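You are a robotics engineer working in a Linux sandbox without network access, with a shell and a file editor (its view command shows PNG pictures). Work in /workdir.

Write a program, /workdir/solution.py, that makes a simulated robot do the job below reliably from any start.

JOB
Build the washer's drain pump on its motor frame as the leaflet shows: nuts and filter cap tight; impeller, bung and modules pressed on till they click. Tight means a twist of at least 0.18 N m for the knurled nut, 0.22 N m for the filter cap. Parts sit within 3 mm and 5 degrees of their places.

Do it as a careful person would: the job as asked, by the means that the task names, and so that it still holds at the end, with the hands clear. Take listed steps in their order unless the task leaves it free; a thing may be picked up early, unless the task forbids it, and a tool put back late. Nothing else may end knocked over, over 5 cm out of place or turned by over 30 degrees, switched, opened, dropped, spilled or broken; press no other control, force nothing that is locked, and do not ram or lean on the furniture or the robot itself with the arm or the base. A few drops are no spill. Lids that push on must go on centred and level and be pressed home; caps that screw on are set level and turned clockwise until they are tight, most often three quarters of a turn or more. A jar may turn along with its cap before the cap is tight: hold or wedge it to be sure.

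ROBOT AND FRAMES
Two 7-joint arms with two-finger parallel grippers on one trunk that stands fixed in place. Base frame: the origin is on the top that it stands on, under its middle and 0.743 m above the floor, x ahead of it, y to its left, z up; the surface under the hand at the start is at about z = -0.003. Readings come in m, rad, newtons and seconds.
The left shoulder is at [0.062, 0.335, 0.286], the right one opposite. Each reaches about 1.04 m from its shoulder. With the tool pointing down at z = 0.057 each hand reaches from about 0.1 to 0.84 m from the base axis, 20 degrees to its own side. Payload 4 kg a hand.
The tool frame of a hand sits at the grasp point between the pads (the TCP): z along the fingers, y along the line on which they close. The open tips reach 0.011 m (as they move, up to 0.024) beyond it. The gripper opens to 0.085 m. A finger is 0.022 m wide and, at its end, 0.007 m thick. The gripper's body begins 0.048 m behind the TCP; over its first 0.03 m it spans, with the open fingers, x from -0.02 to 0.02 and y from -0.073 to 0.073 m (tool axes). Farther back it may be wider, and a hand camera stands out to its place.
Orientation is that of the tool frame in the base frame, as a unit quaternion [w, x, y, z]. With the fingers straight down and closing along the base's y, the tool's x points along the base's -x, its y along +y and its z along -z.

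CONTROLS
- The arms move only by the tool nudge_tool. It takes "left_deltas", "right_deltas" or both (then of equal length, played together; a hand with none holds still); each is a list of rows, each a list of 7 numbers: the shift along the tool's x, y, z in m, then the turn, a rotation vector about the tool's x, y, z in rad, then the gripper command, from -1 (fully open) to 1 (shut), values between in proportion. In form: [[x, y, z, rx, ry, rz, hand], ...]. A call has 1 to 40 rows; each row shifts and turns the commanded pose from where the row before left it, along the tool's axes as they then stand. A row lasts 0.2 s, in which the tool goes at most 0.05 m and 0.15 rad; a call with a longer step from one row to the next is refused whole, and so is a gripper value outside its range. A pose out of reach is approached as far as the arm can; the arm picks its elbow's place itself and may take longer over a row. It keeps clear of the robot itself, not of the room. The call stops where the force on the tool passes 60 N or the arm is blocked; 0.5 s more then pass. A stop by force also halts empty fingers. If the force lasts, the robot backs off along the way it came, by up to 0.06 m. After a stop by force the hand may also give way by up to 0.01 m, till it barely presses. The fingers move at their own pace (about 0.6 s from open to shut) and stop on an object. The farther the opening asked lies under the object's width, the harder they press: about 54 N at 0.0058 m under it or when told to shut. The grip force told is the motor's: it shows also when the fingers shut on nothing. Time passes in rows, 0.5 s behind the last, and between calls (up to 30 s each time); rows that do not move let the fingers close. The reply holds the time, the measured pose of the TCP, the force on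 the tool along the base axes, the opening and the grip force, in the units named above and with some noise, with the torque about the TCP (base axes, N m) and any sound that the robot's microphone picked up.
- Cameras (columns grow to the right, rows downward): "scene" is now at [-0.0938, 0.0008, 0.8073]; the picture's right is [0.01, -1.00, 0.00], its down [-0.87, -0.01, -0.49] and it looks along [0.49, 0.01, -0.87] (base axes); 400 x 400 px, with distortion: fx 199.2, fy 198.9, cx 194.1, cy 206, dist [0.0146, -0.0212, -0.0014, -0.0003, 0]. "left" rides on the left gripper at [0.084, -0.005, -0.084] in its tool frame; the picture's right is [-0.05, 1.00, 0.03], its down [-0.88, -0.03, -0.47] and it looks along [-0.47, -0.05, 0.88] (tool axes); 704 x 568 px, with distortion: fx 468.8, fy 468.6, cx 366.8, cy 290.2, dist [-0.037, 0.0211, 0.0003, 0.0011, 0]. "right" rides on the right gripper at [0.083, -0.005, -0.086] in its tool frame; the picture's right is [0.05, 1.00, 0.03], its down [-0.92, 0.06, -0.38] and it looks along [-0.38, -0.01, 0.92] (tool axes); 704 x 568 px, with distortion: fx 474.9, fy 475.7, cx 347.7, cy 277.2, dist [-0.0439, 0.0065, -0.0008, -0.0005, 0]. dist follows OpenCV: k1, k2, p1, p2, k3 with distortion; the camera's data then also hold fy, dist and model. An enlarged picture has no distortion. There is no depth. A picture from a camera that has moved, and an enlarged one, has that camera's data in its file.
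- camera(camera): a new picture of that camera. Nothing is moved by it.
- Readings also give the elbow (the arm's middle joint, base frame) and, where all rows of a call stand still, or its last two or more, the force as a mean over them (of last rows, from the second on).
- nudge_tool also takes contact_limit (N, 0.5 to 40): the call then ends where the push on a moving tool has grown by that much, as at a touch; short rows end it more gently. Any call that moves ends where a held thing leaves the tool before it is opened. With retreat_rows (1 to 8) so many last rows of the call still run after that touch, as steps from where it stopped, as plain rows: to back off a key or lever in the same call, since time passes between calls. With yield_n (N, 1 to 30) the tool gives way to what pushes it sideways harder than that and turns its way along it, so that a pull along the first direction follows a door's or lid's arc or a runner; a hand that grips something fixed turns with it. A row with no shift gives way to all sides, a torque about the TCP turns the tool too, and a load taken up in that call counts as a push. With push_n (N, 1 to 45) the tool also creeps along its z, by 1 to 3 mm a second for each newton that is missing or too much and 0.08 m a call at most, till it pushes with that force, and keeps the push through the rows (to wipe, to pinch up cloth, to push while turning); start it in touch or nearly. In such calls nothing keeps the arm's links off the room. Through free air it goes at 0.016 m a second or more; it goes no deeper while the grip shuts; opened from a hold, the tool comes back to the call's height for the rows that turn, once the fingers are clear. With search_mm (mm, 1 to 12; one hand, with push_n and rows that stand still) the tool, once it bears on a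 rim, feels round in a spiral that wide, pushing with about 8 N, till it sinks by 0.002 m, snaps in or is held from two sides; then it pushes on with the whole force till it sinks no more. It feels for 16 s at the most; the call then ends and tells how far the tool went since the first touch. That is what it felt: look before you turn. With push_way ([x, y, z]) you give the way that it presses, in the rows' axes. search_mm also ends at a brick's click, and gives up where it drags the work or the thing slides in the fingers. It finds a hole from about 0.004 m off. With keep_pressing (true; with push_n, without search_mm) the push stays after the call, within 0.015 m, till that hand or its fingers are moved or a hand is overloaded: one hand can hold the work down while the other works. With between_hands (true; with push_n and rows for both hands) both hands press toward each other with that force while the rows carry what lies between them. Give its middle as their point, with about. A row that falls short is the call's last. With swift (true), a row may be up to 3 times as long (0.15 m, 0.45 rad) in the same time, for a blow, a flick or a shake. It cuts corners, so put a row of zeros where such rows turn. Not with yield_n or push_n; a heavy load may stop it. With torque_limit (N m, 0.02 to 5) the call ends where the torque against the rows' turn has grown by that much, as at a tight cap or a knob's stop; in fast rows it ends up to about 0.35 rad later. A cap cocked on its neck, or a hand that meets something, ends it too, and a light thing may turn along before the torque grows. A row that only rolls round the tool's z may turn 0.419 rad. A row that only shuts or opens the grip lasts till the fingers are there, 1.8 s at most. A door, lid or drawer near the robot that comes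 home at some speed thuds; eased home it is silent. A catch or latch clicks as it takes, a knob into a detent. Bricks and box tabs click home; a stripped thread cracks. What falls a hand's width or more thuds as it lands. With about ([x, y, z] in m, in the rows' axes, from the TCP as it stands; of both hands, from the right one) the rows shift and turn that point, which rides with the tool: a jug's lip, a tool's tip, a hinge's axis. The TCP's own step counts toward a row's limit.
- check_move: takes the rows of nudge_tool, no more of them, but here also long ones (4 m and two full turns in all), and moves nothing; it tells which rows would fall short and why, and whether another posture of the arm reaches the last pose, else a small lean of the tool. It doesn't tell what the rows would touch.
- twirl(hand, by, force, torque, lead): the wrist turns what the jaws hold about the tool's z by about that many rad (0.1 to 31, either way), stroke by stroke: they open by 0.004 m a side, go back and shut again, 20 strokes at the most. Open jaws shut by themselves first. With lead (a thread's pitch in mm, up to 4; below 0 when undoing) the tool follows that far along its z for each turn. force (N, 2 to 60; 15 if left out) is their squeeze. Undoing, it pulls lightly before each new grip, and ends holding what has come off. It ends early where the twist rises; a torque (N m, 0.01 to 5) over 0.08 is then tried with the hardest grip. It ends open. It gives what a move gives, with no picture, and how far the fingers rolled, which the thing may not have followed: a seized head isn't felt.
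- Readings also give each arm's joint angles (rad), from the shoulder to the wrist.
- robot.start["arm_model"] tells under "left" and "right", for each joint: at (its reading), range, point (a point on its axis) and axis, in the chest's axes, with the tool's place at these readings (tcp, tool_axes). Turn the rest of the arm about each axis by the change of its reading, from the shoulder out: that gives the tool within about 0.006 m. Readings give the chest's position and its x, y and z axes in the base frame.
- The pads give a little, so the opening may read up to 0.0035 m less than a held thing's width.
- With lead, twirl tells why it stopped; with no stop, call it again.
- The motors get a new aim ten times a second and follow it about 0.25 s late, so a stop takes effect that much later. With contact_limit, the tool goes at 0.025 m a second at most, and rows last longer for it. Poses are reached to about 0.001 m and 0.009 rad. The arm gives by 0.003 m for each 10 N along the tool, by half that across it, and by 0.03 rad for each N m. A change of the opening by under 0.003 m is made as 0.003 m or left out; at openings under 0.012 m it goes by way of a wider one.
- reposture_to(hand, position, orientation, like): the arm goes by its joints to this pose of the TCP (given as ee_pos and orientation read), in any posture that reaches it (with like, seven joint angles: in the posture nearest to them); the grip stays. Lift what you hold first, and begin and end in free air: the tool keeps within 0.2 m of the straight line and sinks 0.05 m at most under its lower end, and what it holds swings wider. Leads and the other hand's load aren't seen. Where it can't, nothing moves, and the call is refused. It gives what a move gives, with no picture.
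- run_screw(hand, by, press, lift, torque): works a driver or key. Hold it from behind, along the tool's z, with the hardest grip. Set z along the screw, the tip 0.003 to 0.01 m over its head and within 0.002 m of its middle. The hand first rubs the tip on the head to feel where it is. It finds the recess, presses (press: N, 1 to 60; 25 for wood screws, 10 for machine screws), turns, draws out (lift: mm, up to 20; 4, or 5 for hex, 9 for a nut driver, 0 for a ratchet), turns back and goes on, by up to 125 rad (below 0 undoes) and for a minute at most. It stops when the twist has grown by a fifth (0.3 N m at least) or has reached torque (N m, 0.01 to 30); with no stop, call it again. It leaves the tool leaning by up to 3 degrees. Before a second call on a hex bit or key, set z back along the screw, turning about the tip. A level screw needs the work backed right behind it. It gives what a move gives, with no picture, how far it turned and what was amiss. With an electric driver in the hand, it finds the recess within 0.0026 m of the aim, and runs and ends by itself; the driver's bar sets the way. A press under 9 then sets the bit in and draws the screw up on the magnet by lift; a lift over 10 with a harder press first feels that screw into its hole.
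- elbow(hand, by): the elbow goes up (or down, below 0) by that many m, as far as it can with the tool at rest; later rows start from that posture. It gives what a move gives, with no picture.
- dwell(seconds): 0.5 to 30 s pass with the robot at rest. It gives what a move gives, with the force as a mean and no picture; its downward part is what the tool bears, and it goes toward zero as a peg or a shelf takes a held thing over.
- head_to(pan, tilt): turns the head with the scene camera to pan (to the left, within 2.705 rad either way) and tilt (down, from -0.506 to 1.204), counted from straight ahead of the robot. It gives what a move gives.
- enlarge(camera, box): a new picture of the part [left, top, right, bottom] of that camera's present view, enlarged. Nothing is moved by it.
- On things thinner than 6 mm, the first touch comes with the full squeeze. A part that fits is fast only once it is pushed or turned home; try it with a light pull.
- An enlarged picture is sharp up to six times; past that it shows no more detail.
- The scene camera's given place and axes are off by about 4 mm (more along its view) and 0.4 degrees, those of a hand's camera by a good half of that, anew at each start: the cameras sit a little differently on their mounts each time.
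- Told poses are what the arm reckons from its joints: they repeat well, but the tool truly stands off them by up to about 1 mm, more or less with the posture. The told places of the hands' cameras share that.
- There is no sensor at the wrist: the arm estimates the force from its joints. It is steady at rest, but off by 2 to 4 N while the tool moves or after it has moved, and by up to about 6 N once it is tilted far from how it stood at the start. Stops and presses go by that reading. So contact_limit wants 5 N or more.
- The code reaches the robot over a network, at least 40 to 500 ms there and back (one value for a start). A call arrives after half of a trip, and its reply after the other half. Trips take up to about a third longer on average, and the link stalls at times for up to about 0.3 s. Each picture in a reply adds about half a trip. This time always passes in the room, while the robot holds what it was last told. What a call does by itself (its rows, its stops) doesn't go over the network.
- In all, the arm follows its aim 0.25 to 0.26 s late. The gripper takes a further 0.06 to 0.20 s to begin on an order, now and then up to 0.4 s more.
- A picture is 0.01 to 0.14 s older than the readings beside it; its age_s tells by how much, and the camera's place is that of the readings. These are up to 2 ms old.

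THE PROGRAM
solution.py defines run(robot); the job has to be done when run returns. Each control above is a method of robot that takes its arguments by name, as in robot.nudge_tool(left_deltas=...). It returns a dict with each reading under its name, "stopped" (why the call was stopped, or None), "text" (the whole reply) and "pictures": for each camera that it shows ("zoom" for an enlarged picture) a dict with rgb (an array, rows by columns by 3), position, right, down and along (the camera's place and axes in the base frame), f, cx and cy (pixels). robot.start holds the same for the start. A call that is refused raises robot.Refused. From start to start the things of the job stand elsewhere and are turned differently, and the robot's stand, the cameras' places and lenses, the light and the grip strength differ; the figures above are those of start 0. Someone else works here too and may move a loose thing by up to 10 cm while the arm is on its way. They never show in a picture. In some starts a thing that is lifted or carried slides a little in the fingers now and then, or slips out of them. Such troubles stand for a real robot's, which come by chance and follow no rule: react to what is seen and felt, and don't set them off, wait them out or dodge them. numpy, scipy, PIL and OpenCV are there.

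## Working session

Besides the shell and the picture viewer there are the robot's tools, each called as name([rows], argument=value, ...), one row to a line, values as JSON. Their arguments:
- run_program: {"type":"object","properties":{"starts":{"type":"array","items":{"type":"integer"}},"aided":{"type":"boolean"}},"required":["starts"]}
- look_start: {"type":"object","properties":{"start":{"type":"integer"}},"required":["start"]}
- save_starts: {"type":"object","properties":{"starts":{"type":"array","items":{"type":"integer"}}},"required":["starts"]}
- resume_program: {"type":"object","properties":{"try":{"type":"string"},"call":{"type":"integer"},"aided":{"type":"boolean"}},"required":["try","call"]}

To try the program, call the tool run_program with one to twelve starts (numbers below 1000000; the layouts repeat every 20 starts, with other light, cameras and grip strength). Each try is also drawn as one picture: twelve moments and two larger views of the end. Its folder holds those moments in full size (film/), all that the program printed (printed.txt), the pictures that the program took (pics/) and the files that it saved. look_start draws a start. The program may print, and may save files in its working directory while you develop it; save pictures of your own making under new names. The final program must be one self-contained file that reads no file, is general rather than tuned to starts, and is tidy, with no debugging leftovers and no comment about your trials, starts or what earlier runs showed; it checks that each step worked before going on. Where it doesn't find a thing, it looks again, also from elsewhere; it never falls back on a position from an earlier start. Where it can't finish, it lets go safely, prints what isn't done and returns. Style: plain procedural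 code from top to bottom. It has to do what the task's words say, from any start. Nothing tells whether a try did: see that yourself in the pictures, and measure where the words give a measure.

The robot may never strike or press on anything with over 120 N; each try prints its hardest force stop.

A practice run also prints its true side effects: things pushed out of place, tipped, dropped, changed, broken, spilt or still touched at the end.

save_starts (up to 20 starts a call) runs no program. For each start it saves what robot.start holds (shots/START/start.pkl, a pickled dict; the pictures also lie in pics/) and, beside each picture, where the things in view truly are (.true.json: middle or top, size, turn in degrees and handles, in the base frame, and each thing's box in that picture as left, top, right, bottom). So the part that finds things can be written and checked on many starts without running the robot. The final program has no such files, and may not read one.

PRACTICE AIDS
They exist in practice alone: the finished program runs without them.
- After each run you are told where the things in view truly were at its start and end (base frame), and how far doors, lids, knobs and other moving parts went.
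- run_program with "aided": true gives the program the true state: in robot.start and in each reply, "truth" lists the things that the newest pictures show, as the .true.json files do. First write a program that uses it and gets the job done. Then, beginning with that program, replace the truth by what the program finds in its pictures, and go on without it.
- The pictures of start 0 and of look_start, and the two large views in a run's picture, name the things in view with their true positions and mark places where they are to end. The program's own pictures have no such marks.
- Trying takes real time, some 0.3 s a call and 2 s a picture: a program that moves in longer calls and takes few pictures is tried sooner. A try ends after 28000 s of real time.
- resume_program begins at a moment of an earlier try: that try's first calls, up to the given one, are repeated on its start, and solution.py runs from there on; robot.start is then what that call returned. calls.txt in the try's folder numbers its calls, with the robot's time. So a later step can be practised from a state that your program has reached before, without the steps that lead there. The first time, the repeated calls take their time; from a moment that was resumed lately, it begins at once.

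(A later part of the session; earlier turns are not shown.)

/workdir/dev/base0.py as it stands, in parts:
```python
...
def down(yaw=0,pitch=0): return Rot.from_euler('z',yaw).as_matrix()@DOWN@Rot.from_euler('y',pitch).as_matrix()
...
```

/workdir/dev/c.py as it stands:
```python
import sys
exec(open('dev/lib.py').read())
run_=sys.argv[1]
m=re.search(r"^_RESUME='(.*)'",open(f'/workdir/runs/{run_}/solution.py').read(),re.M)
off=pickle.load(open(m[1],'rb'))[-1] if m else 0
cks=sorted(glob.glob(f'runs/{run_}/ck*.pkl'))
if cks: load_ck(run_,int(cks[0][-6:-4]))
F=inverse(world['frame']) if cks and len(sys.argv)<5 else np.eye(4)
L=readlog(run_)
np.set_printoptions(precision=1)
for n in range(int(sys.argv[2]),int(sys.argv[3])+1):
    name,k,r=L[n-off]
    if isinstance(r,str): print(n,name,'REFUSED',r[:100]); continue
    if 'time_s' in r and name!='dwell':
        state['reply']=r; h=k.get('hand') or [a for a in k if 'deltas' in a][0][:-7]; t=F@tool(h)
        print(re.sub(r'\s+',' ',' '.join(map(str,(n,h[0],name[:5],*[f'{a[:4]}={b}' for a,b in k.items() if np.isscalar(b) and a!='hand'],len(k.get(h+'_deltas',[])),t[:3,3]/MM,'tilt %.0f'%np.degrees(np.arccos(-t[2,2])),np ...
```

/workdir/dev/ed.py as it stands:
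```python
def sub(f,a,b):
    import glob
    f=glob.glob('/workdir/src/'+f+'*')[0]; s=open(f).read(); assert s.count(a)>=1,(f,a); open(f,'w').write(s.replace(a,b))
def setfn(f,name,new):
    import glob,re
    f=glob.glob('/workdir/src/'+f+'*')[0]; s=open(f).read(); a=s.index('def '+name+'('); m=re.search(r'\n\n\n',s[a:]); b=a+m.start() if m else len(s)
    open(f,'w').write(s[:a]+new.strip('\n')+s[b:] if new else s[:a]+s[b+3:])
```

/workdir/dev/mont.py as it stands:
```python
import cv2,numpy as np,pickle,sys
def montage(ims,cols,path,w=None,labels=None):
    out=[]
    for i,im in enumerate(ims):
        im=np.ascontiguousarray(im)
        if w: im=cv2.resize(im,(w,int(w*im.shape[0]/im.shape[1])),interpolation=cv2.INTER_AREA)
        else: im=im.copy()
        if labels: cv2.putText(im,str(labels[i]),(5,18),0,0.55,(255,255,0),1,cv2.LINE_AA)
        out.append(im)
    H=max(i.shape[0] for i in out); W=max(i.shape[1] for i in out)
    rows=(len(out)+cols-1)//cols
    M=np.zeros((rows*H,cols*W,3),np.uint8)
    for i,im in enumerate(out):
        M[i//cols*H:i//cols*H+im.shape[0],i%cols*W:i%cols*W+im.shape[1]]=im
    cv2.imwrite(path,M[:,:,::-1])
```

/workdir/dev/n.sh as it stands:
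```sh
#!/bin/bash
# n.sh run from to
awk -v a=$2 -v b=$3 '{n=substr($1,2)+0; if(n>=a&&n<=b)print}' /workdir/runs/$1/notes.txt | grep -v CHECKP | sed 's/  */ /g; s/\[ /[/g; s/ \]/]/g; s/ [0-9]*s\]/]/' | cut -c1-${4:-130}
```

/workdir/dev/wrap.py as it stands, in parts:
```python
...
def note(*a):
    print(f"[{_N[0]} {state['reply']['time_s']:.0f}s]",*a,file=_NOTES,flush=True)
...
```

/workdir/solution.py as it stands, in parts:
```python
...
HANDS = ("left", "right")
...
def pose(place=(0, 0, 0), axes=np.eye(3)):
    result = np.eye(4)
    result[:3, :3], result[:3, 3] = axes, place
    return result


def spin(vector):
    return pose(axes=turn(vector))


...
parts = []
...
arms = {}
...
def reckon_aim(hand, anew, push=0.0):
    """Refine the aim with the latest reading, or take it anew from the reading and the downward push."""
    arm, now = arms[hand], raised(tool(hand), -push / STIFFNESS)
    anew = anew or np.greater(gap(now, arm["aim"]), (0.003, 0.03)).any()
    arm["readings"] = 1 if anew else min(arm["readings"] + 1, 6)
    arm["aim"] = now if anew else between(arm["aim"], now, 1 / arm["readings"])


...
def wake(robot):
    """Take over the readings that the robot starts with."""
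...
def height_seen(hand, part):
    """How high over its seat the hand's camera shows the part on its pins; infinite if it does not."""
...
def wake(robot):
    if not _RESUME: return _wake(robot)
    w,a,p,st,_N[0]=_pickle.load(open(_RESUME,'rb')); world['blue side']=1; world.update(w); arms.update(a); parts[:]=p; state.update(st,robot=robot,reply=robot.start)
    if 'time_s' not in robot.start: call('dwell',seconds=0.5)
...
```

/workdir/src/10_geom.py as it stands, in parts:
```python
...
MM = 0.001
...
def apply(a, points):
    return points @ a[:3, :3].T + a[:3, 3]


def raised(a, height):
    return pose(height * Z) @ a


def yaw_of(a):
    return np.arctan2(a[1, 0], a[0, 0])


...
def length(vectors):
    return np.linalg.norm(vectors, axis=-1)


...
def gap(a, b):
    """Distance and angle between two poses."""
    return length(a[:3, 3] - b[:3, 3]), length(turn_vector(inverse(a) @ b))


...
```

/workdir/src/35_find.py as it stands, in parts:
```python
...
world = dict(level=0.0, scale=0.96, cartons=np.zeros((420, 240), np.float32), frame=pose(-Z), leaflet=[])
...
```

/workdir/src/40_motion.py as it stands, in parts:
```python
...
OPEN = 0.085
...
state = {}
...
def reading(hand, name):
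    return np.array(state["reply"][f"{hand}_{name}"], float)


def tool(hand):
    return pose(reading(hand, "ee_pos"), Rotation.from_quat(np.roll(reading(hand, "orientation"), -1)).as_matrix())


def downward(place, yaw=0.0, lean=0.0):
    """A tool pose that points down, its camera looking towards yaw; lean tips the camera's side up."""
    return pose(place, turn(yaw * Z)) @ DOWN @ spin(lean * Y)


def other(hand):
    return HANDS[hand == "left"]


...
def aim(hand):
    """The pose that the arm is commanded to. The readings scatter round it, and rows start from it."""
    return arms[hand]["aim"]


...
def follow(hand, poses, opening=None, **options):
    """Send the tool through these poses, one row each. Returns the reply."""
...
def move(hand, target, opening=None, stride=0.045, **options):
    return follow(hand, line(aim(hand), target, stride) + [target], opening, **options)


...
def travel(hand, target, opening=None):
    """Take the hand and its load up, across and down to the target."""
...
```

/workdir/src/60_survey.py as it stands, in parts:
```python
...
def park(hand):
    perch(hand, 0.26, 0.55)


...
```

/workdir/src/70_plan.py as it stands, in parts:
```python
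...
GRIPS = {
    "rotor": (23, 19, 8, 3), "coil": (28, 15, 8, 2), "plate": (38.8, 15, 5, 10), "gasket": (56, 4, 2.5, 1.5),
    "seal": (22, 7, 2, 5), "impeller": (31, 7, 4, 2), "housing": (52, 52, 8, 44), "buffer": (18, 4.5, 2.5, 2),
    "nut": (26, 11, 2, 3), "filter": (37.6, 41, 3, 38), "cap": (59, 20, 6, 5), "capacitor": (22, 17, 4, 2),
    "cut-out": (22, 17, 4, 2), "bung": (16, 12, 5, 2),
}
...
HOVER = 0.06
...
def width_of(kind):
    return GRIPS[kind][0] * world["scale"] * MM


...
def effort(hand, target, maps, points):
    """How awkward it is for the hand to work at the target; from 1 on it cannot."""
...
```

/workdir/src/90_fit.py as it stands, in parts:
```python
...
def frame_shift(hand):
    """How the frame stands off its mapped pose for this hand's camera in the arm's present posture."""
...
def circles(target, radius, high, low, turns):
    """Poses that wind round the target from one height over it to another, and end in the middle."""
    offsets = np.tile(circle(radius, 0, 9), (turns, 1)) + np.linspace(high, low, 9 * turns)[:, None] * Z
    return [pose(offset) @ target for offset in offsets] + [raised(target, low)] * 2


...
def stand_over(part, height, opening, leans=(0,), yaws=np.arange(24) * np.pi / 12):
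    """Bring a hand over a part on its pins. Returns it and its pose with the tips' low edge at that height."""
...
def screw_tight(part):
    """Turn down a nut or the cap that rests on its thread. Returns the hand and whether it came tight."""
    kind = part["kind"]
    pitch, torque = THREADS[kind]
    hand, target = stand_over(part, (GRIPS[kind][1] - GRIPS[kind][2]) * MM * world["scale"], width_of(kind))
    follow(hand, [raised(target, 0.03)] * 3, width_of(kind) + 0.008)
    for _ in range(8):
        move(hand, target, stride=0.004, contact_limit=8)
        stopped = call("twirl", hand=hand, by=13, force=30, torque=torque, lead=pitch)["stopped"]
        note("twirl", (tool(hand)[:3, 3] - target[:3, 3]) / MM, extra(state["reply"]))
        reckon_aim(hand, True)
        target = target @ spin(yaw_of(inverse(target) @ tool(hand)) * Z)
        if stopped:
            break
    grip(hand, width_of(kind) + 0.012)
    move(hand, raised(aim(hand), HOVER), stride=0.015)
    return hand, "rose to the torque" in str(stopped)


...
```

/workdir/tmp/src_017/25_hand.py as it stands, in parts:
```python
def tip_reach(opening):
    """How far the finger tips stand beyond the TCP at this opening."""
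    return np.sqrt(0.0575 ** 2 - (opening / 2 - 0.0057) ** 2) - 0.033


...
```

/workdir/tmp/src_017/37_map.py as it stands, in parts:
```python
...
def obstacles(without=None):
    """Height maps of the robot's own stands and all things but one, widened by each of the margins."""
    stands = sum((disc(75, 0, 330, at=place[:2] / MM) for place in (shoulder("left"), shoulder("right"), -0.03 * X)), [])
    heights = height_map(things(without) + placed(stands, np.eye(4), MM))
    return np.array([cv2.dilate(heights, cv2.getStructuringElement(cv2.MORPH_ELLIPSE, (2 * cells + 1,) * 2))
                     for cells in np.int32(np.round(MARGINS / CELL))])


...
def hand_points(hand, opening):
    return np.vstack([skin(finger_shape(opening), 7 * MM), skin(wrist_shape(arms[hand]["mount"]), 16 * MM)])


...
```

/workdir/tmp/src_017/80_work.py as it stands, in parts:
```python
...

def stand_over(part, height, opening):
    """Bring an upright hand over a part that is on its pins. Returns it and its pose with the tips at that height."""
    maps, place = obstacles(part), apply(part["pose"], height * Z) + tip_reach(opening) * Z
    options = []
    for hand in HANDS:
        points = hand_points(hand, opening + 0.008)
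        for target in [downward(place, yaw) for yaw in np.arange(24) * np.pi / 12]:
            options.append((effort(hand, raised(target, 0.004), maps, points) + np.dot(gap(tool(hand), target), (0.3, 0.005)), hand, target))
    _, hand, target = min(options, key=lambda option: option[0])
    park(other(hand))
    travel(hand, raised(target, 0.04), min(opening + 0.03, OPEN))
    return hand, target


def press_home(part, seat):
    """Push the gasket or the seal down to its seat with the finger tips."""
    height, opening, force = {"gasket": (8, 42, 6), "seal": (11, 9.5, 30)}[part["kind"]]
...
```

```bash
cd /workdir && grep -h -E "touched|pressed|lowered.*|== plan seal|pic seat seal" runs/025_start41/notes.txt | sed -n 1,20p; for r in runs/024_start*; do echo $r; awk '/CHECKPOINT 5/,/CHECKPOINT 6/' $r/notes.txt | grep -E "tip|lowered|touched|pressed|pic seat|TROUBLE|end" | cut -c1-150; done
```

```text
[281 446s] == plan seal right 0.00 lean 0 
[302 480s] lowered [0.95 0.57 4.15] [-1.4 -0.5  8. ]
[309 491s] touched [ 0.8   0.42 12.93] [-0.4  0.5  0.9] -29.756095245273045
[310 499s] pressed [ 1.7   1.12 12.43] [-1.5 -2.7 18.2] None
[317 509s] touched [ 0.43  0.56 11.82] [-1.6  1.3  2.8] 35.662068992209434
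[318 517s] pressed [1.63 1.76 5.62] [-4.6 -2.9 24.4] None
[325 529s] touched [0.17 1.11 4.91] [-0.5  0.5  1.9] -29.5279830269367
[326 537s] pressed [ 2.27  2.11 -0.29] [-5.4 -3.4 35.9] None
[330 540s] pic seat seal 0.94 [ 0.07  0.09 -0.58] 0.64
[351 568s] lowered [ 0.95 -0.35  1.44] [-1.7  1.4  7.6] False None
[378 603s] lowered [0.9  0.44 0.17] [-3.6 -1.1  7.7] False None
[407 649s] lowered [-0.21 -0.03 -0.  ] [ 1.8  0.3 -0.6]
[436 696s] lowered [ 0.51 -0.3   0.22] [-2.5  0.1  4.6]
[462 724s] lowered [-0.44 -0.08  1.8 ] [0.2 0.1 2.3] True None
runs/024_start40
[241 366s] !!!! TROUBLE the seal slipped out of the fingers
[289 439s] tip [ 0.97 -0.84 -2.86] [-2.4  0.4  8.8]
[291 443s] lowered [ 1.17 -1.14  4.57] [-2.7  0.4 14.7] False None
[291 443s] end [ 1.17 -1.14  4.57]
[299 455s] pressed [ 3.22 -2.44 14.89] [-2.   1.8  0.6] -29.91623740432263
[304 461s] pic seat seal 0.76 [-0.2  -0.65 18.16] 0.16
[310 474s] pic seat seal 0.57 [-1.38  0.   13.74] 0.47
[314 480s] pic seat seal 0.56 [-1.05  0.19 13.88] 0.47
[318 485s] pic seat seal 0.49 [-0.12 -0.   16.9 ] 0.48
[318 485s] !!!! TROUBLE the seal is not in its seat
[323 492s] pressed [ 2.28  0.11 13.11] [-0.3  0.  -2. ] -14.917865603917935
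[331 506s] pressed [-0.06  0.83 -0.14] [-3.6  2.8 14.3] -80.10385075673032
[335 510s] pic seat seal 0.90 [0.07 0.01 0.12] 0.63
runs/024_start41
[397 578s] tip [ 0.31  0.66 -4.11] [-0.4  0.7  5.4]
[399 580s] lowered [0.51 0.96 3.85] [-2.  -1.5 12.6] False None
[399 580s] end [0.51 0.96 3.85]
[407 592s] pressed [ 0.96  0.53 13.3 ] [-0.3 -2.3  2.2] -29.77778039447987
[415 606s] pressed [ 0.43 -0.16 12.76] [-1.9 -0.2  3.8] 35.63860305832782
[423 619s] pressed [ 1.09  0.74 -0.22] [-4.1 -1.8 13.4] -29.53798810148366
[427 623s] pic seat seal 0.95 [ 0.34  0.5  -0.68] 0.64
runs/024_start43
runs/024_start46
[247 365s] tip [ 0.5   0.87 -3.05] [-2.2  2.1  6.4]
[249 367s] lowered [1.1  1.27 4.07] [-3.9  2.  12.9] False None
[249 367s] end [1.1  1.27 4.07]
[257 378s] pressed [ 0.69  1.31 14.37] [-3.   1.8  2.9] 29.688703881591742
[265 391s] pressed [ 0.81  0.05 12.76] [ 0.  -0.6  3.3] -36.12619770719946
[273 404s] pressed [ 1.48  0.49 14.13] [-1.7  2.   1.6] 29.0217693390916
[281 418s] pressed [ 0.72 -0.52 13.91] [-2.1 -0.4  2.5] -36.6401820599205
[284 424s] !!!! TROUBLE the seal sticks on the shaft
[289 430s] pressed [ 0.96  0.42 12.67] [-1.2  0.3  2.9] -30.04294254891129
[297 443s] pressed [1.62 1.68 5.41] [-5.3 -0.3 24. ] 35.045744729899354
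[305 457s] pressed [ 0.5   0.14 -0.2 ] [-4.  -1.8 14.4] -30.433890645739268
[309 461s] pic seat seal 0.95 [-0.06 -0.06  0.71] 0.64
runs/024_start49
[246 353s] tip [ 0.47  0.41 -3.99] [-0.3 -1.3  3.8]
[248 355s] lowered [0.77 1.11 4.98] [-2.  -2.4 13.1] False None
[248 355s] end [0.77 1.11 4.98]
[256 366s] pressed [ 1.24  0.87 14.2 ] [-0.4 -2.5 -0.3] 29.815668451492634
[264 380s] pressed [ 0.45  0.84 11.86] [-1.2 -2.   1.6] 95.1210057467288
[272 393s] pressed [2.25 0.31 6.56] [ 0.2 -1.9  0.5] 29.561844845648938
[280 408s] pressed [0.6  1.45 4.49] [-2.8 -2.6 20. ] 94.8601206045747
[285 414s] pic seat seal 0.95 [-1.18 -0.07  0.35] 0.59
runs/024_start51
[379 686s] tip [ 1.22  0.73 -1.46] [ 0.2 -0.1  7.8]
[386 697s] tip [ 0.48  0.04 -4.55] [-0.1 -0.2  5.4]
[388 700s] lowered [1.28 1.44 6.04] [-2.4 -1.7 15.5] False None
[388 700s] end [1.28 1.44 6.04]
[396 714s] pressed [ 3.01  1.88 13.93] [-1.3 -0.5  0.9] 44.747380927262526
[401 721s] pic seat seal 0.86 [ 0.12  0.07 17.49] 0.19
[407 735s] pic seat seal 0.50 [-0.81  0.09 13.66] 0.53
[411 743s] pic seat seal 0.43 [-0.7   0.23 13.93] 0.54
[415 749s] pic seat seal 0.57 [-0.13 -0.68 15.36] 0.55
[415 749s] !!!! TROUBLE the seal is not in its seat
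[420 759s] pressed [ 2.07  0.1  13.16] [-1.9  0.   3.7] 0.009673455595231396
[428 776s] pressed [ 1.32 -0.69  8.1 ] [-0.3  0.5  0.3] -65.24996532949602
[436 792s] pressed [1.   0.52 5.07] [-3.2 -0.7  2.3] 0.162106010958892
[441 800s] pic seat seal 0.97 [-0.01 -0.78 -0.56] 0.65
```

```bash
cd /workdir && python - <<'E'
exec(open('dev/ed.py').read())
setfn('90','press_seal','''
def press_seal(part):
    """Work the seal down the shaft: first with the flat tips, then leaning so that an edge of each tip
    reaches into the collar. Returns the hand and whether the seal got down."""
    opening, yaws = 13.5 * MM * world["scale"], np.arange(24) * np.pi / 12
    for lean, force in ((0, 30), (0.45, 20), (0.45, 30), (0.45, 40)):
        hand, target = stand_over(part, 11 * MM * world["scale"], opening, {lean, -lean}, yaws)
        follow(hand, [raised(target, 0.03)] * 4, opening)
        move(hand, raised(target, -0.003), stride=0.003, contact_limit=8)
        note("touched", (tool(hand)[:3, 3] - target[:3, 3]) / MM, reading(hand, "wrist_force"), np.degrees(yaw_of(target)))
        follow(hand, circles(aim(hand), 1.5 * MM, 0, 0, 4), push_n=force, push_way=(-target[2, :3]).tolist())
        miss = (tool(hand) - target)[:3, 3]
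        note("pressed", miss / MM, reading(hand, "wrist_force"), state["reply"]["stopped"])
        move(hand, raised(tool(hand), 0.025 - miss[2]), stride=0.005)
        move(hand, raised(target, HOVER), 0.06)
        if lean and miss[2] < 1.5 * MM:
            return hand, length(miss) < 0.005
        if lean:
            yaws = yaw_of(target) + np.array([-2.0, -1.1, 1.1, 2.0])
    return hand, False
''')
E
./mk 6 024_start46/ck05.pkl; grep CHECKPOINT runs/024_start46/notes.txt runs/024_start49/notes.txt runs/024_start40/notes.txt | grep "T 5"
```

```text
runs/024_start46/notes.txt:[228 345s] CHECKPOINT 5
runs/024_start49/notes.txt:[227 333s] CHECKPOINT 5
runs/024_start40/notes.txt:[227 338s] CHECKPOINT 5
```

resume_program(try="024_start46", call=228)

```text
start 46: the program ran to its end; ended at 437 s after 49 calls; force stops 0; side effects: none; picture: runs/026_start46/film.png
truly, at the start (base frame, m): magnet rotor middle [0.419, 0.307, 0.028], turned -91.0 degrees; copper coil middle [0.56, -0.021, 0.011], turned 114.0 degrees; copper coil middle [0.268, 0.148, 0.011], turned -18.0 degrees; bearing plate middle [0.336, 0.395, 0.007], turned -25.0 degrees; shaft seal middle [0.514, -0.189, 0.003], turned -1.0 degrees; housing gasket middle [0.258, -0.009, 0.001]; pump housing middle [0.609, -0.368, 0.027], turned 86.0 degrees; lint filter middle [0.404, -0.256, 0.019], turned 97.0 degrees; impeller middle [0.394, -0.159, 0.004], turned 90.0 degrees; knurled nut middle [0.31, -0.11, 0.005], turned 35.0 degrees; knurled nut middle [0.338, -0.054, 0.005], turned 137.0 degrees; filter cap middle [0.262, -0.329, 0.017], turned -170.0 degrees; cut-out module middle [0.404, 0.139, 0.005], turned 132.0 degrees; capacitor module middle [0.464, -0.395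, 0.005], turned -109.0 degrees; ribbed rest middle [0.505, 0.304, 0.003], turned -86.0 degrees; leaflet middle [0.701, -0.022, 0.137], turned -94.0 degrees
truly, at the end (base frame, m): magnet rotor middle [0.482, -0.007, 0.051], turned -161.0 degrees; copper coil middle [0.48, -0.035, 0.033], turned 86.0 degrees; bearing plate middle [0.483, -0.007, 0.06], turned -94.0 degrees; shaft seal middle [0.483, -0.006, 0.063], turned 27.0 degrees; housing gasket middle [0.482, -0.006, 0.061]; pump housing middle [0.609, -0.368, 0.027], turned 86.0 degrees; rubber buffer middle [0.225, 0.235, 0.002], turned 72.0 degrees; rubber buffer middle [0.262, -0.129, 0.002], turned 82.0 degrees; lint filter middle [0.404, -0.256, 0.019], turned 97.0 degrees; impeller middle [0.394, -0.159, 0.004], turned 90.0 degrees; knurled nut middle [0.31, -0.11, 0.005], turned 35.0 degrees; knurled nut middle [0.338, -0.054, 0.005], turned 137.0 degrees; filter cap middle [0.262, -0.329, 0.017], turned -170.0 degrees; drain bung middle [0.243, 0.077, 0.006], turned 136.0 degrees; cut-out module middle [0.404, 0.139, 0.005], turned 132.0 degrees; capacitor module middle [0.464, -0.395, 0.005], turned -109.0 degrees
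```

```bash
cd /workdir && dev/n.sh 026_start46 240 300
```

```text
[243] kept 0.97/0.95
[244] frame 0.64 [0.36 -0.63 -0.06]
[247] tip [0.05 0.51 -4.34] [-0.8 0.2 2.9]
[248] kept 0.96/0.95
[249] lowered [-0.45 0.11 3.68] [-2.5 0.6 7.4]
[249] end [-0.45 0.11 3.68]
[254] frame 0.61 [0.38 -0.45 -0.05]
[256] touched [0.31 1.39 13.41] [0.5 2. 1.3] 29.755117699030908
[257] pressed [1.71 1.99 12.41] [-6.1 -0.3 31.] None
[262] frame 0.79 [-0.1 -0.42 0.14]
[264] touched [0.48 0.58 12.67] [-2.5 0.9 1.4] 29.697995627937388
[265] pressed [2.28 1.58 7.17] [-4.7 -0.4 20.] None
[270] frame 0.53 [-0.8 -0.24 -0.24]
[272] touched [0.4 0.18 7.06] [0.2 1.6 0.6] -35.98880655625235
[273] pressed [0.9 1.28 -0.24] [-5.9 -2.7 30.4] None
[276] frame 0.55 [-0.82 -0.2 -0.28]
[277] pic seat seal 0.95 [0.46 0.56 -0.77] 0.64
```

```bash
cd /workdir && python dev/c.py 024_start46 249 256 | cut -c1-170; python dev/c.py 024_start49 248 254 | cut -c1-100; python dev/c.py 024_start51 388 394 | cut -c1-100; python dev/show.py 026_start46 500 254 262 270 2>&1 | tail -1; cat dev/show.py
```

```text
249 r nudge cont=20 5 [ -1.5 2.5 103.1] tilt 1 [-3.9 2. 12.9] w20.0 
250 r nudge 2 [ -1.3 2.3 103.1] tilt 1 [-2. 2.9 0.6] w20.0 
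251 r nudge 1 [ -2.5 2.2 103. ] tilt 1 [-1.6 2.8 -1. ] w28.4 
252 r nudge 9 [ -1.7 2.8 162.5] tilt 1 [-2.1 1. -0.7] w28.4 
254 r nudge 5 [ 0.1 -0.2 137.2] tilt 26 [-0.7 1.5 1.3] w42.3 
256 r nudge 4 [ 0.4 0.7 128.2] tilt 26 [-0.3 0.5 1.6] w12.4 
248 r nudge cont=20 5 [ -2. 1.8 103.6] tilt 0 [-2. -2.4 13.1] w20.4 
249 r nudge 2 [ -1.9 1.7 103.5] tilt 0 [ 0.1 -1. -0.1] w20.4 
250 r nudge 1 [ -1.9 1.7 103.4] tilt 0 [ 0.1 -0.9 -0.4] w28.4 
251 r nudge 9 [ -2.1 2.1 163.5] tilt 0 [ 0.1 -0.7 -1.4] w28.4 
253 r nudge 7 [ 0.6 -0.6 136.5] tilt 26 [ 1. -1.2 -0.6] w42.4 
388 r nudge cont=20 5 [ 0.3 0.2 107.4] tilt 8 [-2.4 -1.7 15.5] w21.1 
389 r nudge 2 [ 0.4 0.5 107.7] tilt 8 [-2.8 -0.2 1.4] w21.1 
390 r nudge 1 [ 0.5 0.8 107.7] tilt 8 [-1.3 -0.7 2. ] w29.7 
391 r nudge 9 [ 1. 1.1 168.5] tilt 8 [-0.1 0.2 -1.1] w29.7 
393 r nudge 5 [ 0.9 -0.3 140.1] tilt 26 [-0.6 -0.2 -1.3] w43.6 
import sys; sys.path.insert(0,'/workdir/dev')
from mont import montage
import cv2,glob,numpy as np,pickle,functools,re
@functools.cache
def log(run):
    f=open(f'/workdir/runs/{run}/log.pkl','rb'); out=[]
    while True:
        try: out.append(pickle.load(f))
        except Exception: return out
run=sys.argv[1]; w=int(sys.argv[2]); ns=sys.argv[3:]
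ims=[]
for n in ns:
    r=run
    if ':' in n: r,n=n.split(':'); r=run.split('_')[0]+'_start'+r if '_' not in r else r
    m=re.search(r"^_RESUME='(.*)'",open(f'/workdir/runs/{r}/solution.py').read(),re.M)
    off=pickle.load(open(m[1],'rb'))[-1] if m else 0
    p=list(log(r)[int(n)-off][2]['pictures'].values())[0]
    ims.append(np.uint8((cv2.imdecode(p['rgb'],1)/255.)**0.75*255))
montage(ims,min(len(ims),1600//w),'/workdir/tmp/a.png',w,ns)
```

View /workdir/tmp/a.png

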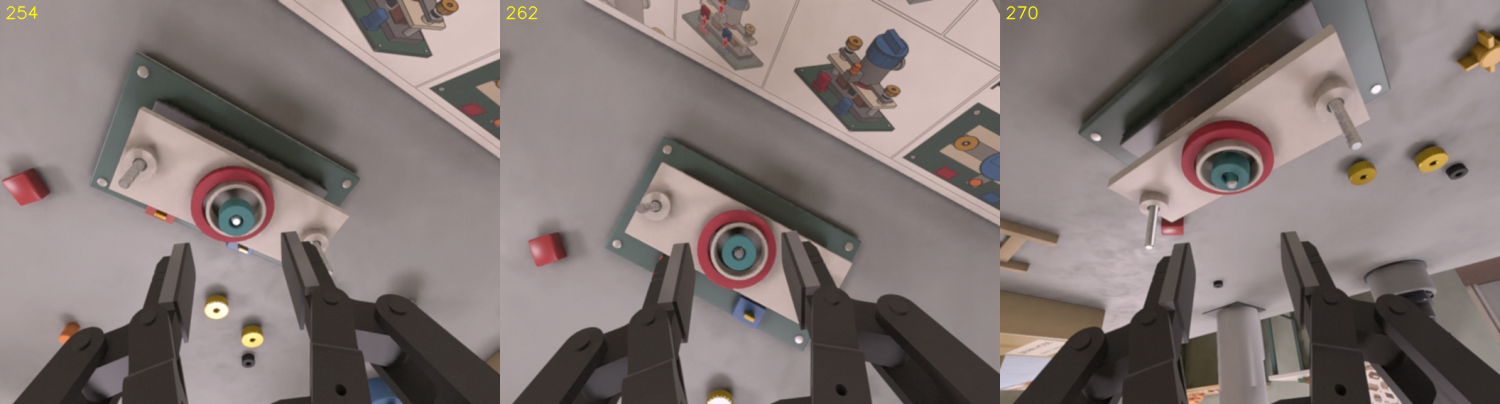

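```bash
cd /workdir && cat > dev/x1.py <<'E'

def _run(robot):
    wake(robot)
    size=world["scale"]*MM
    part=parts[5]; part.update(seat=world["frame"]@pose(size*np.array([0,0,64.])),depth=size*24,short=size*10); part["pose"]=raised(part["seat"],0.013)
    for h in HANDS:
        reckon_aim(h,True); arms[h]["opening"]=float(reading(h,"grip_width"))
    opening=13.5*size
    hand,target=stand_over(part,11*size,opening,LEAN)
    follow(hand,[raised(target,0.03)]*4,opening)
    move(hand,raised(target,-0.003),stride=0.003,contact_limit=8)
    def rep(t): note(t,(tool(hand)-target)[:3,3]/MM,reading(hand,"wrist_force"),state["reply"]["stopped"])
    rep("touched")
    EXP(hand,target,rep)
    move(hand,raised(target,0.025),stride=0.005); move(hand,raised(target,HOVER),0.06)
    height_seen(hand,part)
E
cat > tmp/e.py <<'E'
LEAN=(0.45,-0.45)
def EXP(hand,target,rep):
    for f,r in ((3,2.5),(6,3),(6,4),(10,4)):
        h=aim(hand)[2,3]-target[2,3]
        follow(hand,circles(raised(target,h),r*MM,0,0,3),push_n=f,push_way=(-target[2,:3]).tolist()); rep(f"f{f} r{r}")
        if tool(hand)[2,3]-target[2,3]<MM: break
E
./mk 6 024_start46/ck05.pkl; cat dev/x1.py tmp/e.py >> solution.py
```

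```text
(no output)
```

resume_program(try="024_start46", call=252)

```text
start 46: the program ran to its end; ended at 406 s after 13 calls; force stops 0; side effects: none; picture: runs/027_start46/film.png
truly, at the start (base frame, m): magnet rotor middle [0.419, 0.307, 0.028], turned -91.0 degrees; copper coil middle [0.56, -0.021, 0.011], turned 114.0 degrees; copper coil middle [0.268, 0.148, 0.011], turned -18.0 degrees; bearing plate middle [0.336, 0.395, 0.007], turned -25.0 degrees; shaft seal middle [0.514, -0.189, 0.003], turned -1.0 degrees; housing gasket middle [0.258, -0.009, 0.001]; pump housing middle [0.609, -0.368, 0.027], turned 86.0 degrees; lint filter middle [0.404, -0.256, 0.019], turned 97.0 degrees; impeller middle [0.394, -0.159, 0.004], turned 90.0 degrees; knurled nut middle [0.31, -0.11, 0.005], turned 35.0 degrees; knurled nut middle [0.338, -0.054, 0.005], turned 137.0 degrees; filter cap middle [0.262, -0.329, 0.017], turned -170.0 degrees; cut-out module middle [0.404, 0.139, 0.005], turned 132.0 degrees; capacitor module middle [0.464, -0.395, 0.005], turned -109.0 degrees; ribbed rest middle [0.505, 0.304, 0.003], turned -86.0 degrees; leaflet middle [0.701, -0.022, 0.137], turned -94.0 degrees
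truly, at the end (base frame, m): magnet rotor middle [0.482, -0.008, 0.05], turned -159.0 degrees; bearing plate middle [0.482, -0.007, 0.06], turned -94.0 degrees; shaft seal middle [0.482, -0.006, 0.077], turned 27.0 degrees; housing gasket middle [0.481, -0.006, 0.061]; pump housing middle [0.609, -0.368, 0.027], turned 86.0 degrees; lint filter middle [0.404, -0.256, 0.019], turned 97.0 degrees; impeller middle [0.394, -0.159, 0.004], turned 90.0 degrees; knurled nut middle [0.31, -0.11, 0.005], turned 35.0 degrees; knurled nut middle [0.338, -0.054, 0.005], turned 137.0 degrees; filter cap middle [0.262, -0.329, 0.017], turned -170.0 degrees; cut-out module middle [0.404, 0.139, 0.005], turned 132.0 degrees; capacitor module middle [0.464, -0.395, 0.005], turned -109.0 degrees; leaflet middle [0.701, -0.022, 0.137], turned -94.0 degrees; ribbed rest middle [0.505, 0.304, 0.003], turned -86.0 degrees; drain hose pack middle [0.4, 0.544, 0.027], turned -92.0 degrees
```

```bash
cd /workdir && dev/n.sh 027_start46 0 999
```

```text
[231] frame 0.86 [-0.01 -0.34 0.24]
[233] touched [0.36 0.77 15.87] [-1.8 0.4 1.] stopped in row 8 (right hand): the force on the tool changed by as much as was asked
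[234] f3 r2.5 [-0.54 -1.23 16.57] [-1.5 0.5 2.6] None
[235] f6 r3 [1.06 0.27 15.87] [-1.3 1.9 6.3] None
[236] f6 r4 [0.46 0.47 15.17] [-2.5 1.5 6.] None
[237] f10 r4 [0.46 0.57 14.07] [-1.8 -0.6 9.4] None
[240] frame 0.77 [-0.14 -0.25 0.06]
[241] pic seat seal 0.98 [-0.05 0.61 12.28] 0.19
```

```bash
cd /workdir && cat > tmp/e.py <<'E'
LEAN=(0.45,-0.45)
def EXP(hand,target,rep):
    for f,r in ((20,4),(20,4),(30,4),(30,4),(40,4)):
        h=aim(hand)[2,3]-target[2,3]
        follow(hand,circles(raised(target,h),r*MM,0,0,3),push_n=f,push_way=(-target[2,:3]).tolist()); rep(f"f{f} r{r}")
        if tool(hand)[2,3]-target[2,3]<MM: break
E
./mk 6 024_start46/ck05.pkl; cat dev/x1.py tmp/e.py >> solution.py
```

```text
(no output)
```

resume_program(try="024_start46", call=252)

```text
start 46: the program ran to its end; ended at 406 s after 13 calls; force stops 0; side effects: none; picture: runs/028_start46/film.png
truly, at the start (base frame, m): magnet rotor middle [0.419, 0.307, 0.028], turned -91.0 degrees; copper coil middle [0.56, -0.021, 0.011], turned 114.0 degrees; copper coil middle [0.268, 0.148, 0.011], turned -18.0 degrees; bearing plate middle [0.336, 0.395, 0.007], turned -25.0 degrees; shaft seal middle [0.514, -0.189, 0.003], turned -1.0 degrees; housing gasket middle [0.258, -0.009, 0.001]; pump housing middle [0.609, -0.368, 0.027], turned 86.0 degrees; lint filter middle [0.404, -0.256, 0.019], turned 97.0 degrees; impeller middle [0.394, -0.159, 0.004], turned 90.0 degrees; knurled nut middle [0.31, -0.11, 0.005], turned 35.0 degrees; knurled nut middle [0.338, -0.054, 0.005], turned 137.0 degrees; filter cap middle [0.262, -0.329, 0.017], turned -170.0 degrees; cut-out module middle [0.404, 0.139, 0.005], turned 132.0 degrees; capacitor module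 middle [0.464, -0.395, 0.005], turned -109.0 degrees; ribbed rest middle [0.505, 0.304, 0.003], turned -86.0 degrees; leaflet middle [0.701, -0.022, 0.137], turned -94.0 degrees
truly, at the end (base frame, m): magnet rotor middle [0.481, -0.008, 0.051], turned -160.0 degrees; bearing plate middle [0.481, -0.008, 0.06], turned -94.0 degrees; shaft seal middle [0.48, -0.008, 0.063], turned 23.0 degrees; housing gasket middle [0.481, -0.006, 0.061]; pump housing middle [0.609, -0.368, 0.027], turned 86.0 degrees; lint filter middle [0.404, -0.256, 0.019], turned 97.0 degrees; impeller middle [0.394, -0.159, 0.004], turned 90.0 degrees; knurled nut middle [0.31, -0.11, 0.005], turned 35.0 degrees; knurled nut middle [0.338, -0.054, 0.005], turned 137.0 degrees; filter cap middle [0.262, -0.329, 0.017], turned -170.0 degrees; cut-out module middle [0.404, 0.139, 0.005], turned 132.0 degrees; capacitor module middle [0.464, -0.395, 0.005], turned -109.0 degrees; leaflet middle [0.701, -0.022, 0.137], turned -94.0 degrees; ribbed rest middle [0.505, 0.304, 0.003], turned -86.0 degrees; drain hose pack middle [0.4, 0.544, 0.027], turned -92.0 degrees
```

```bash
cd /workdir && dev/n.sh 028_start46 0 999
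```

```text
[231] frame 0.86 [-0.03 -0.37 0.23]
[233] touched [-0.03 0.2 15.98] [-2.1 -0.5 1.1] stopped in row 8 (right hand): the force on the tool changed by as much as was ask
[234] f20 r4 [4.37 3. 12.18] [0. 1. 20.5] None
[235] f20 r4 [2.37 1.8 12.78] [2.5 4.3 20.4] None
[236] f30 r4 [3.47 2.4 11.88] [3.6 5.2 32.2] None
[237] f30 r4 [-0.43 0.1 -0.92] [5.8 2.1 29.9] None
[240] frame 0.72 [-0.26 -0.34 0.14]
[241] pic seat seal 0.97 [-0.34 -0.43 9.15] 0.19
```

```bash
cd /workdir && cat > tmp/e.py <<'E'
LEAN=(0,)
def EXP(hand,target,rep):
    for f in (10,20,20,30,30):
        h=aim(hand)[2,3]-target[2,3]
        base=raised(target,h)
        follow(hand,[base@spin(0.5*np.sin(a)*Z) for a in np.linspace(0,4*np.pi,21)[1:]][:0]+[base]+[base@spin(0.5*np.sin(a)*Z) for a in np.linspace(0,4*np.pi,21)[1:]]+[base],push_n=f,push_way=(-target[2,:3]).tolist()); rep(f"f{f}")
        if tool(hand)[2,3]-target[2,3]<3*MM: break
E
./mk 6 024_start46/ck05.pkl; cat dev/x1.py tmp/e.py >> solution.py
```

```text
(no output)
```

resume_program(try="024_start46", call=252)

```text
start 46: the program ran to its end; ended at 395 s after 11 calls; force stops 0; side effects: none; picture: runs/029_start46/film.png
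truly, at the start (base frame, m): magnet rotor middle [0.419, 0.307, 0.028], turned -91.0 degrees; copper coil middle [0.56, -0.021, 0.011], turned 114.0 degrees; copper coil middle [0.268, 0.148, 0.011], turned -18.0 degrees; bearing plate middle [0.336, 0.395, 0.007], turned -25.0 degrees; shaft seal middle [0.514, -0.189, 0.003], turned -1.0 degrees; housing gasket middle [0.258, -0.009, 0.001]; pump housing middle [0.609, -0.368, 0.027], turned 86.0 degrees; lint filter middle [0.404, -0.256, 0.019], turned 97.0 degrees; impeller middle [0.394, -0.159, 0.004], turned 90.0 degrees; knurled nut middle [0.31, -0.11, 0.005], turned 35.0 degrees; knurled nut middle [0.338, -0.054, 0.005], turned 137.0 degrees; filter cap middle [0.262, -0.329, 0.017], turned -170.0 degrees; cut-out module middle [0.404, 0.139, 0.005], turned 132.0 degrees; capacitor module middle [0.464, -0.395, 0.005], turned -109.0 degrees; ribbed rest middle [0.505, 0.304, 0.003], turned -86.0 degrees; leaflet middle [0.701, -0.022, 0.137], turned -94.0 degrees
truly, at the end (base frame, m): magnet rotor middle [0.481, -0.008, 0.051], turned -149.0 degrees; bearing plate middle [0.482, -0.008, 0.06], turned -94.0 degrees; shaft seal middle [0.481, -0.008, 0.063], turned 23.0 degrees; housing gasket middle [0.48, -0.007, 0.061]; pump housing middle [0.609, -0.368, 0.027], turned 86.0 degrees; rubber buffer middle [0.262, -0.129, 0.002], turned 82.0 degrees; lint filter middle [0.404, -0.256, 0.019], turned 97.0 degrees; knurled nut middle [0.31, -0.11, 0.005], turned 35.0 degrees; knurled nut middle [0.338, -0.054, 0.005], turned 137.0 degrees; filter cap middle [0.262, -0.329, 0.017], turned -170.0 degrees; drain bung middle [0.243, 0.077, 0.006], turned 136.0 degrees; cut-out module middle [0.404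, 0.139, 0.005], turned 132.0 degrees; capacitor module middle [0.464, -0.395, 0.005], turned -109.0 degrees; leaflet middle [0.701, -0.022, 0.137], turned -94.0 degrees; ribbed rest middle [0.505, 0.304, 0.003], turned -86.0 degrees; drain hose pack middle [0.4, 0.544, 0.027], turned -92.0 degrees
```

```bash
cd /workdir && dev/n.sh 029_start46 0 999
```

```text
[231] frame 0.61 [0.35 -0.56 -0.03]
[233] touched [0.5 0.61 15.89] [-1.5 0.3 0.8] stopped in row 8 (right hand): the force on the tool changed by as much as was asked
[234] f10 [0.8 0.21 10.19] [-1.4 0.2 10.] None
[235] f20 [-0.1 0.71 -0.21] [-3.7 -3.7 21.8] None
[238] frame 0.65 [0.51 -0.61 0.05]
[239] pic seat seal 0.98 [-0.06 -0.05 3.02] 0.43
```

```bash
cd /workdir && python - <<'E'
exec(open('dev/ed.py').read())
setfn('90','press_seal','''
def press_seal(part):
    """Press the seal down the shaft with the finger tips, twisting it to and fro so that it does not stick.
    Returns the hand and whether the seal got down."""
    opening = 13.5 * MM * world["scale"]
    hand, target = stand_over(part, 11 * MM * world["scale"], opening)
    move(hand, raised(target, -0.003), stride=0.003, contact_limit=8)
    note("touched", (tool(hand)[:3, 3] - target[:3, 3]) / MM, reading(hand, "wrist_force"), np.degrees(yaw_of(target)))
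    for force in (16, 20, 25, 30, 35):
        level = raised(target, aim(hand)[2, 3] - target[2, 3])
        follow(hand, [level @ spin(0.5 * np.sin(phase) * Z) for phase in np.linspace(0, 6 * np.pi, 31)], push_n=force)
        miss = (tool(hand) - target)[:3, 3]
        note("pressed", miss / MM, reading(hand, "wrist_force"), state["reply"]["stopped"])
        if miss[2] < MM:
            break
    move(hand, raised(tool(hand), 0.025 - miss[2]), stride=0.005)
    move(hand, raised(target, HOVER), 0.06)
    return hand, length(miss) < 0.004
''')
setfn('90','stand_over','''
def stand_over(part, height, opening):
    """Bring a hand, opened that wide, over a part on its pins. Returns it and its pose with the tips at that height."""
    maps, options = obstacles(part), []
    targets = [downward(apply(part["seat"], (height + tip_reach(opening)) * Z), side * np.pi / 12) for side in range(24)]
    for hand in HANDS:
        points = hand_points(hand, opening)
        options += [(effort(hand, raised(target, 0.005), maps, points) + np.dot(gap(tool(hand), target), (0.3, 0.005)),
                     hand, target) for target in targets]
    _, hand, target = min(options, key=lambda option: option[0])
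    park(other(hand))
    travel(hand, raised(target, 0.04), min(opening + 0.03, OPEN))
    target = frame_shift(hand) @ target
    follow(hand, [raised(target, 0.03)] * 4, opening)
    return hand, target
''')
sub('90','''    hand, target = stand_over(part, (GRIPS[kind][1] - GRIPS[kind][2]) * MM * world["scale"], width_of(kind))
    follow(hand, [raised(target, 0.03)] * 3, width_of(kind) + 0.008)
''','''    height, opening = (GRIPS[kind][1] - GRIPS[kind][2]) * MM * world["scale"], width_of(kind) + 0.008
    hand, target = stand_over(part, height + tip_reach(width_of(kind)) - tip_reach(opening), opening)
''')
E
./mk; python dev/show.py 025_start41 500 239 241 2>&1 | tail -1; dev/n.sh 025_start41 225 275; python dev/c.py 025_start41 232 242 | cut -c1-120
```

```text
[226] found gasket [0.26 0.32 -0.01] 0.9952835944228015
[226] == plan gasket right 0.14 lean 0 
[233] sight gasket right 0.65 [-0.57 -0.54 -0.01] [-0.02 0.01 -0.59]
[239] gripped 47.3 of 52.6, 0 N, 0.92 [-0.47 0.12 0.49] [0.72 0.46 -0.19]
[241] gasket share 0.03
[243] !!!! TROUBLE the gasket slipped out of the fingers
[251] found gasket [0.26 0.34 -0.01] 0.9954344112566303
[251] == plan gasket right 0.14 lean 0 
[258] sight gasket right 0.72 [0.98 -0.08 -0.03] [0.08 -0.05 -0.7]
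[264] gripped 47.3 of 52.6, 0 N, 0.61 [1.23 -0.05 -1.63] [1.22 0.35 -0.1]
[266] gasket share 0.76
[271] gasket share 0.78
[272] frame 0.78 [0.2 -0.23 -0.26]
232 r nudge 2 [-326.7 -235. 81.9] tilt 0 [-0.2 -0.3 0.9] w61.3 
234 r nudge 2 [-326.2 -235.2 78.2] tilt 0 [-0.2 -0.6 2.3] w61.3 
235 r nudge cont=8 13 [-326.3 -235.4 22.7] tilt 0 [-0.5 -0.6 2.2] w61.3 
236 r nudge cont=6 7 [-326.8 -235.3 18.5] tilt 0 [-0.2 -1.3 3.5] w61.3 stopped in row 6 (right hand): the force on the t
237 r nudge 2 [-325.8 -235.4 21.8] tilt 0 [-0.8 0. 1.5] w61.3 
238 r nudge 1 [-325.8 -235.6 21.7] tilt 0 [-1.8 0.7 0.8] w47.3 
240 r nudge 7 [-326. -235.9 61.9] tilt 0 [1. 0. 0.3] w47.3 
242 r nudge 1 [-326.1 -235.9 61.9] tilt 0 [0.9 0.1 0.3] w79.1 
```

View /workdir/tmp/a.png

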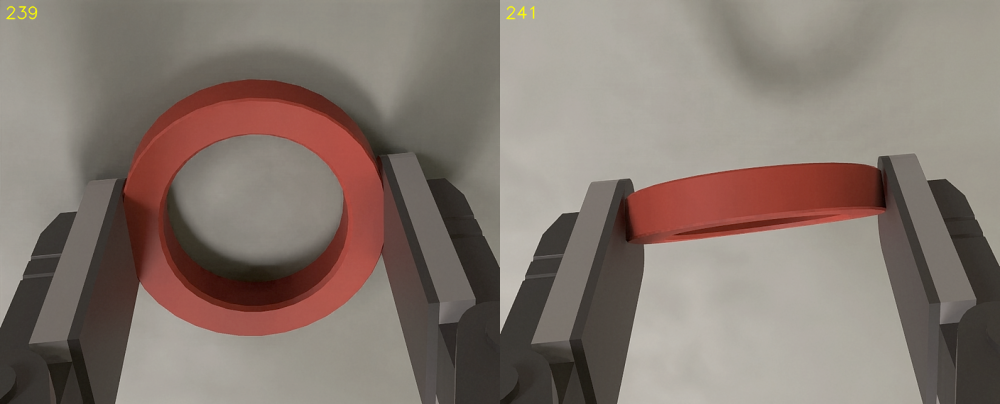

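```bash
cd /workdir && grep -h -A12 -E "== plan (seal|buffer)" runs/024_start4[01]/notes.txt | grep -E "gripped" | cut -c1-70; python - <<'E'
import pickle
def log(run):
    f=open(f'/workdir/runs/{run}/log.pkl','rb'); out=[]
    while True:
        try: out.append(pickle.load(f))
        except Exception: return out
L=log('024_start40')
for i in range(233,243):
    r=L[i][2]
    if isinstance(r,dict) and 'time_s' in r: print(i,L[i][0],r['left_grip_width'],r['left_grip_force'],r['right_grip_width'],r['right_grip_force'],r['stopped'],r.get('heard'))
E
grep -h -B3 "slipped" runs/02[2-4]_start*/notes.txt | sed 's/  */ /g' | cut -c1-100 | head -60
```

```text
[237 358s] gripped 19.9 of 21.7, 10 N, 0.97 [ 0.06 -0.07 -0.68] [ 0.07
[256 392s] gripped 20.3 of 21.7, 14 N, 0.96 [-0.18 -0.3   0.49] [-0.91
[278 427s] gripped 20.3 of 21.7, 12 N, 0.96 [ 0.52 -1.41  1.2 ] [-0.7 
[396 587s] gripped 16.4 of 17.8, 7 N, 0.94 [-0.06 -0.01  0.37] [ 0.13 
[424 619s] gripped 16.4 of 17.8, 8 N, 0.98 [-0.21  0.12  0.48] [0.02 0
[386 567s] gripped 20.0 of 20.7, 7 N, 0.96 [-0.85 -0.59 -0.77] [ 0.16 
[490 707s] gripped 15.9 of 16.9, 6 N, 0.95 [ 0.41 -0.11 -0.06] [-0.11 
[520 744s] gripped 15.9 of 16.9, 7 N, 0.94 [ 0.06 -0.4   0.34] [ 0.07 
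234 nudge_tool 0.085 0.0 0.0296 0.1 None None
235 nudge_tool 0.085 0.0 0.0296 0.1 None None
236 nudge_tool 0.085 0.2 0.0199 9.9 None None
238 nudge_tool 0.085 0.1 0.0175 0.1 stopped in row 6 (right hand): the held thing left the tool; the commanded pose is now the measured one None
240 nudge_tool 0.085 0.0 0.0296 0.0 None None
241 nudge_tool 0.085 0.0 0.0296 0.0 None None
242 nudge_tool 0.085 0.0 0.0296 0.1 None None
[272 412s] !!!! TROUBLE stopped in row 4 (right hand): the held thing left the tool; the commanded p
[273 412s] kept 0.09/0.97
[273 412s] slip 0.41 [ 0.5 0.24 -7.2 ] [ 0.22 18.61 0.3 ]
[275 418s] !!!! TROUBLE the seal slipped out of the fingers
--
[591 1165s] gripped 36.9 of 37.2, 53 N, 0.72 [ 0.05 -0.11 -0.09] [-0.04 -0.06 0.02]
[593 1168s] kept 0.02/0.88
[593 1168s] slip 0.02 [-0.42 0.06 -0.01] [ 0. -0.53 0. ]
[595 1174s] !!!! TROUBLE the filter slipped out of the fingers
--
[237 358s] gripped 19.9 of 21.7, 10 N, 0.97 [ 0.06 -0.07 -0.68] [ 0.07 -0.04 -0.32]
[239 360s] kept 0.15/0.97
[239 360s] slip 0.24 [2.41 0.01 4.75] [-0.04 -1.15 -0.04]
[241 366s] !!!! TROUBLE the seal slipped out of the fingers
--
[218 318s] gripped 46.4 of 52.6, 0 N, 0.56 [ 0.23 0.56 -0.63] [-0.28 1.1 -0.05]
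[220 320s] gasket share 0.52
[225 326s] gasket share 0.03
[227 329s] !!!! TROUBLE the gasket slipped out of the fingers
--
[278 398s] sight gasket left 0.64 [-0.8 -0.39 0. ] [-0.01 0.03 -7.89]
[284 406s] gripped 46.4 of 52.6, 0 N, 0.89 [0.22 0.34 1.89] [-0.32 0.14 -0.02]
[286 408s] gasket share 0.02
[288 412s] !!!! TROUBLE the gasket slipped out of the fingers
--
[98 193s] !!!! TROUBLE stopped in row 5 (left hand): the held thing left the tool; the commanded pos
[99 193s] kept 0.10/0.92
[99 193s] slip 0.29 [0.02 0.48 0.32] [0.66 0. 0.02]
[101 199s] !!!! TROUBLE the rotor slipped out of the fingers
--
[115 231s] gripped 20.8 of 21.3, 41 N, 0.83 [-0.32 0.23 0.01] [ 0.65 0.19 -0.14]
[117 233s] kept 0.02/0.83
[117 233s] slip 0.03 [ 0.17 0.03 -0.05] [ 0.01 -5.62 0.01]
[119 240s] !!!! TROUBLE the rotor slipped out of the fingers
--
[615 1231s] !!!! TROUBLE stopped in row 6 (right hand): the held thing left the tool; the commanded 
[616 1231s] kept 0.04/0.76
[616 1231s] slip 0.09 [-0.03 0.39 -1.29] [ 0.14 -0.09 0.12]
[618 1238s] !!!! TROUBLE the cap slipped out of the fingers
--
[205 376s] gripped 49.3 of 54.8, 0 N, 0.71 [ 1.37 -0.68 -0.8 ] [ 0.04 -0.79 0.02]
[207 379s] gasket share 0.50
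[212 388s] gasket share -0.00
[214 393s] !!!! TROUBLE the gasket slipped out of the fingers
--
[275 494s] gripped 49.3 of 54.8, 1 N, 0.78 [ 0.78 0.23 -0.17] [0.27 0.25 0.1 ]
[277 497s] gasket share 0.77
[282 505s] gasket share 0.10
[284 510s] !!!! TROUBLE the gasket slipped out of the fingers
```

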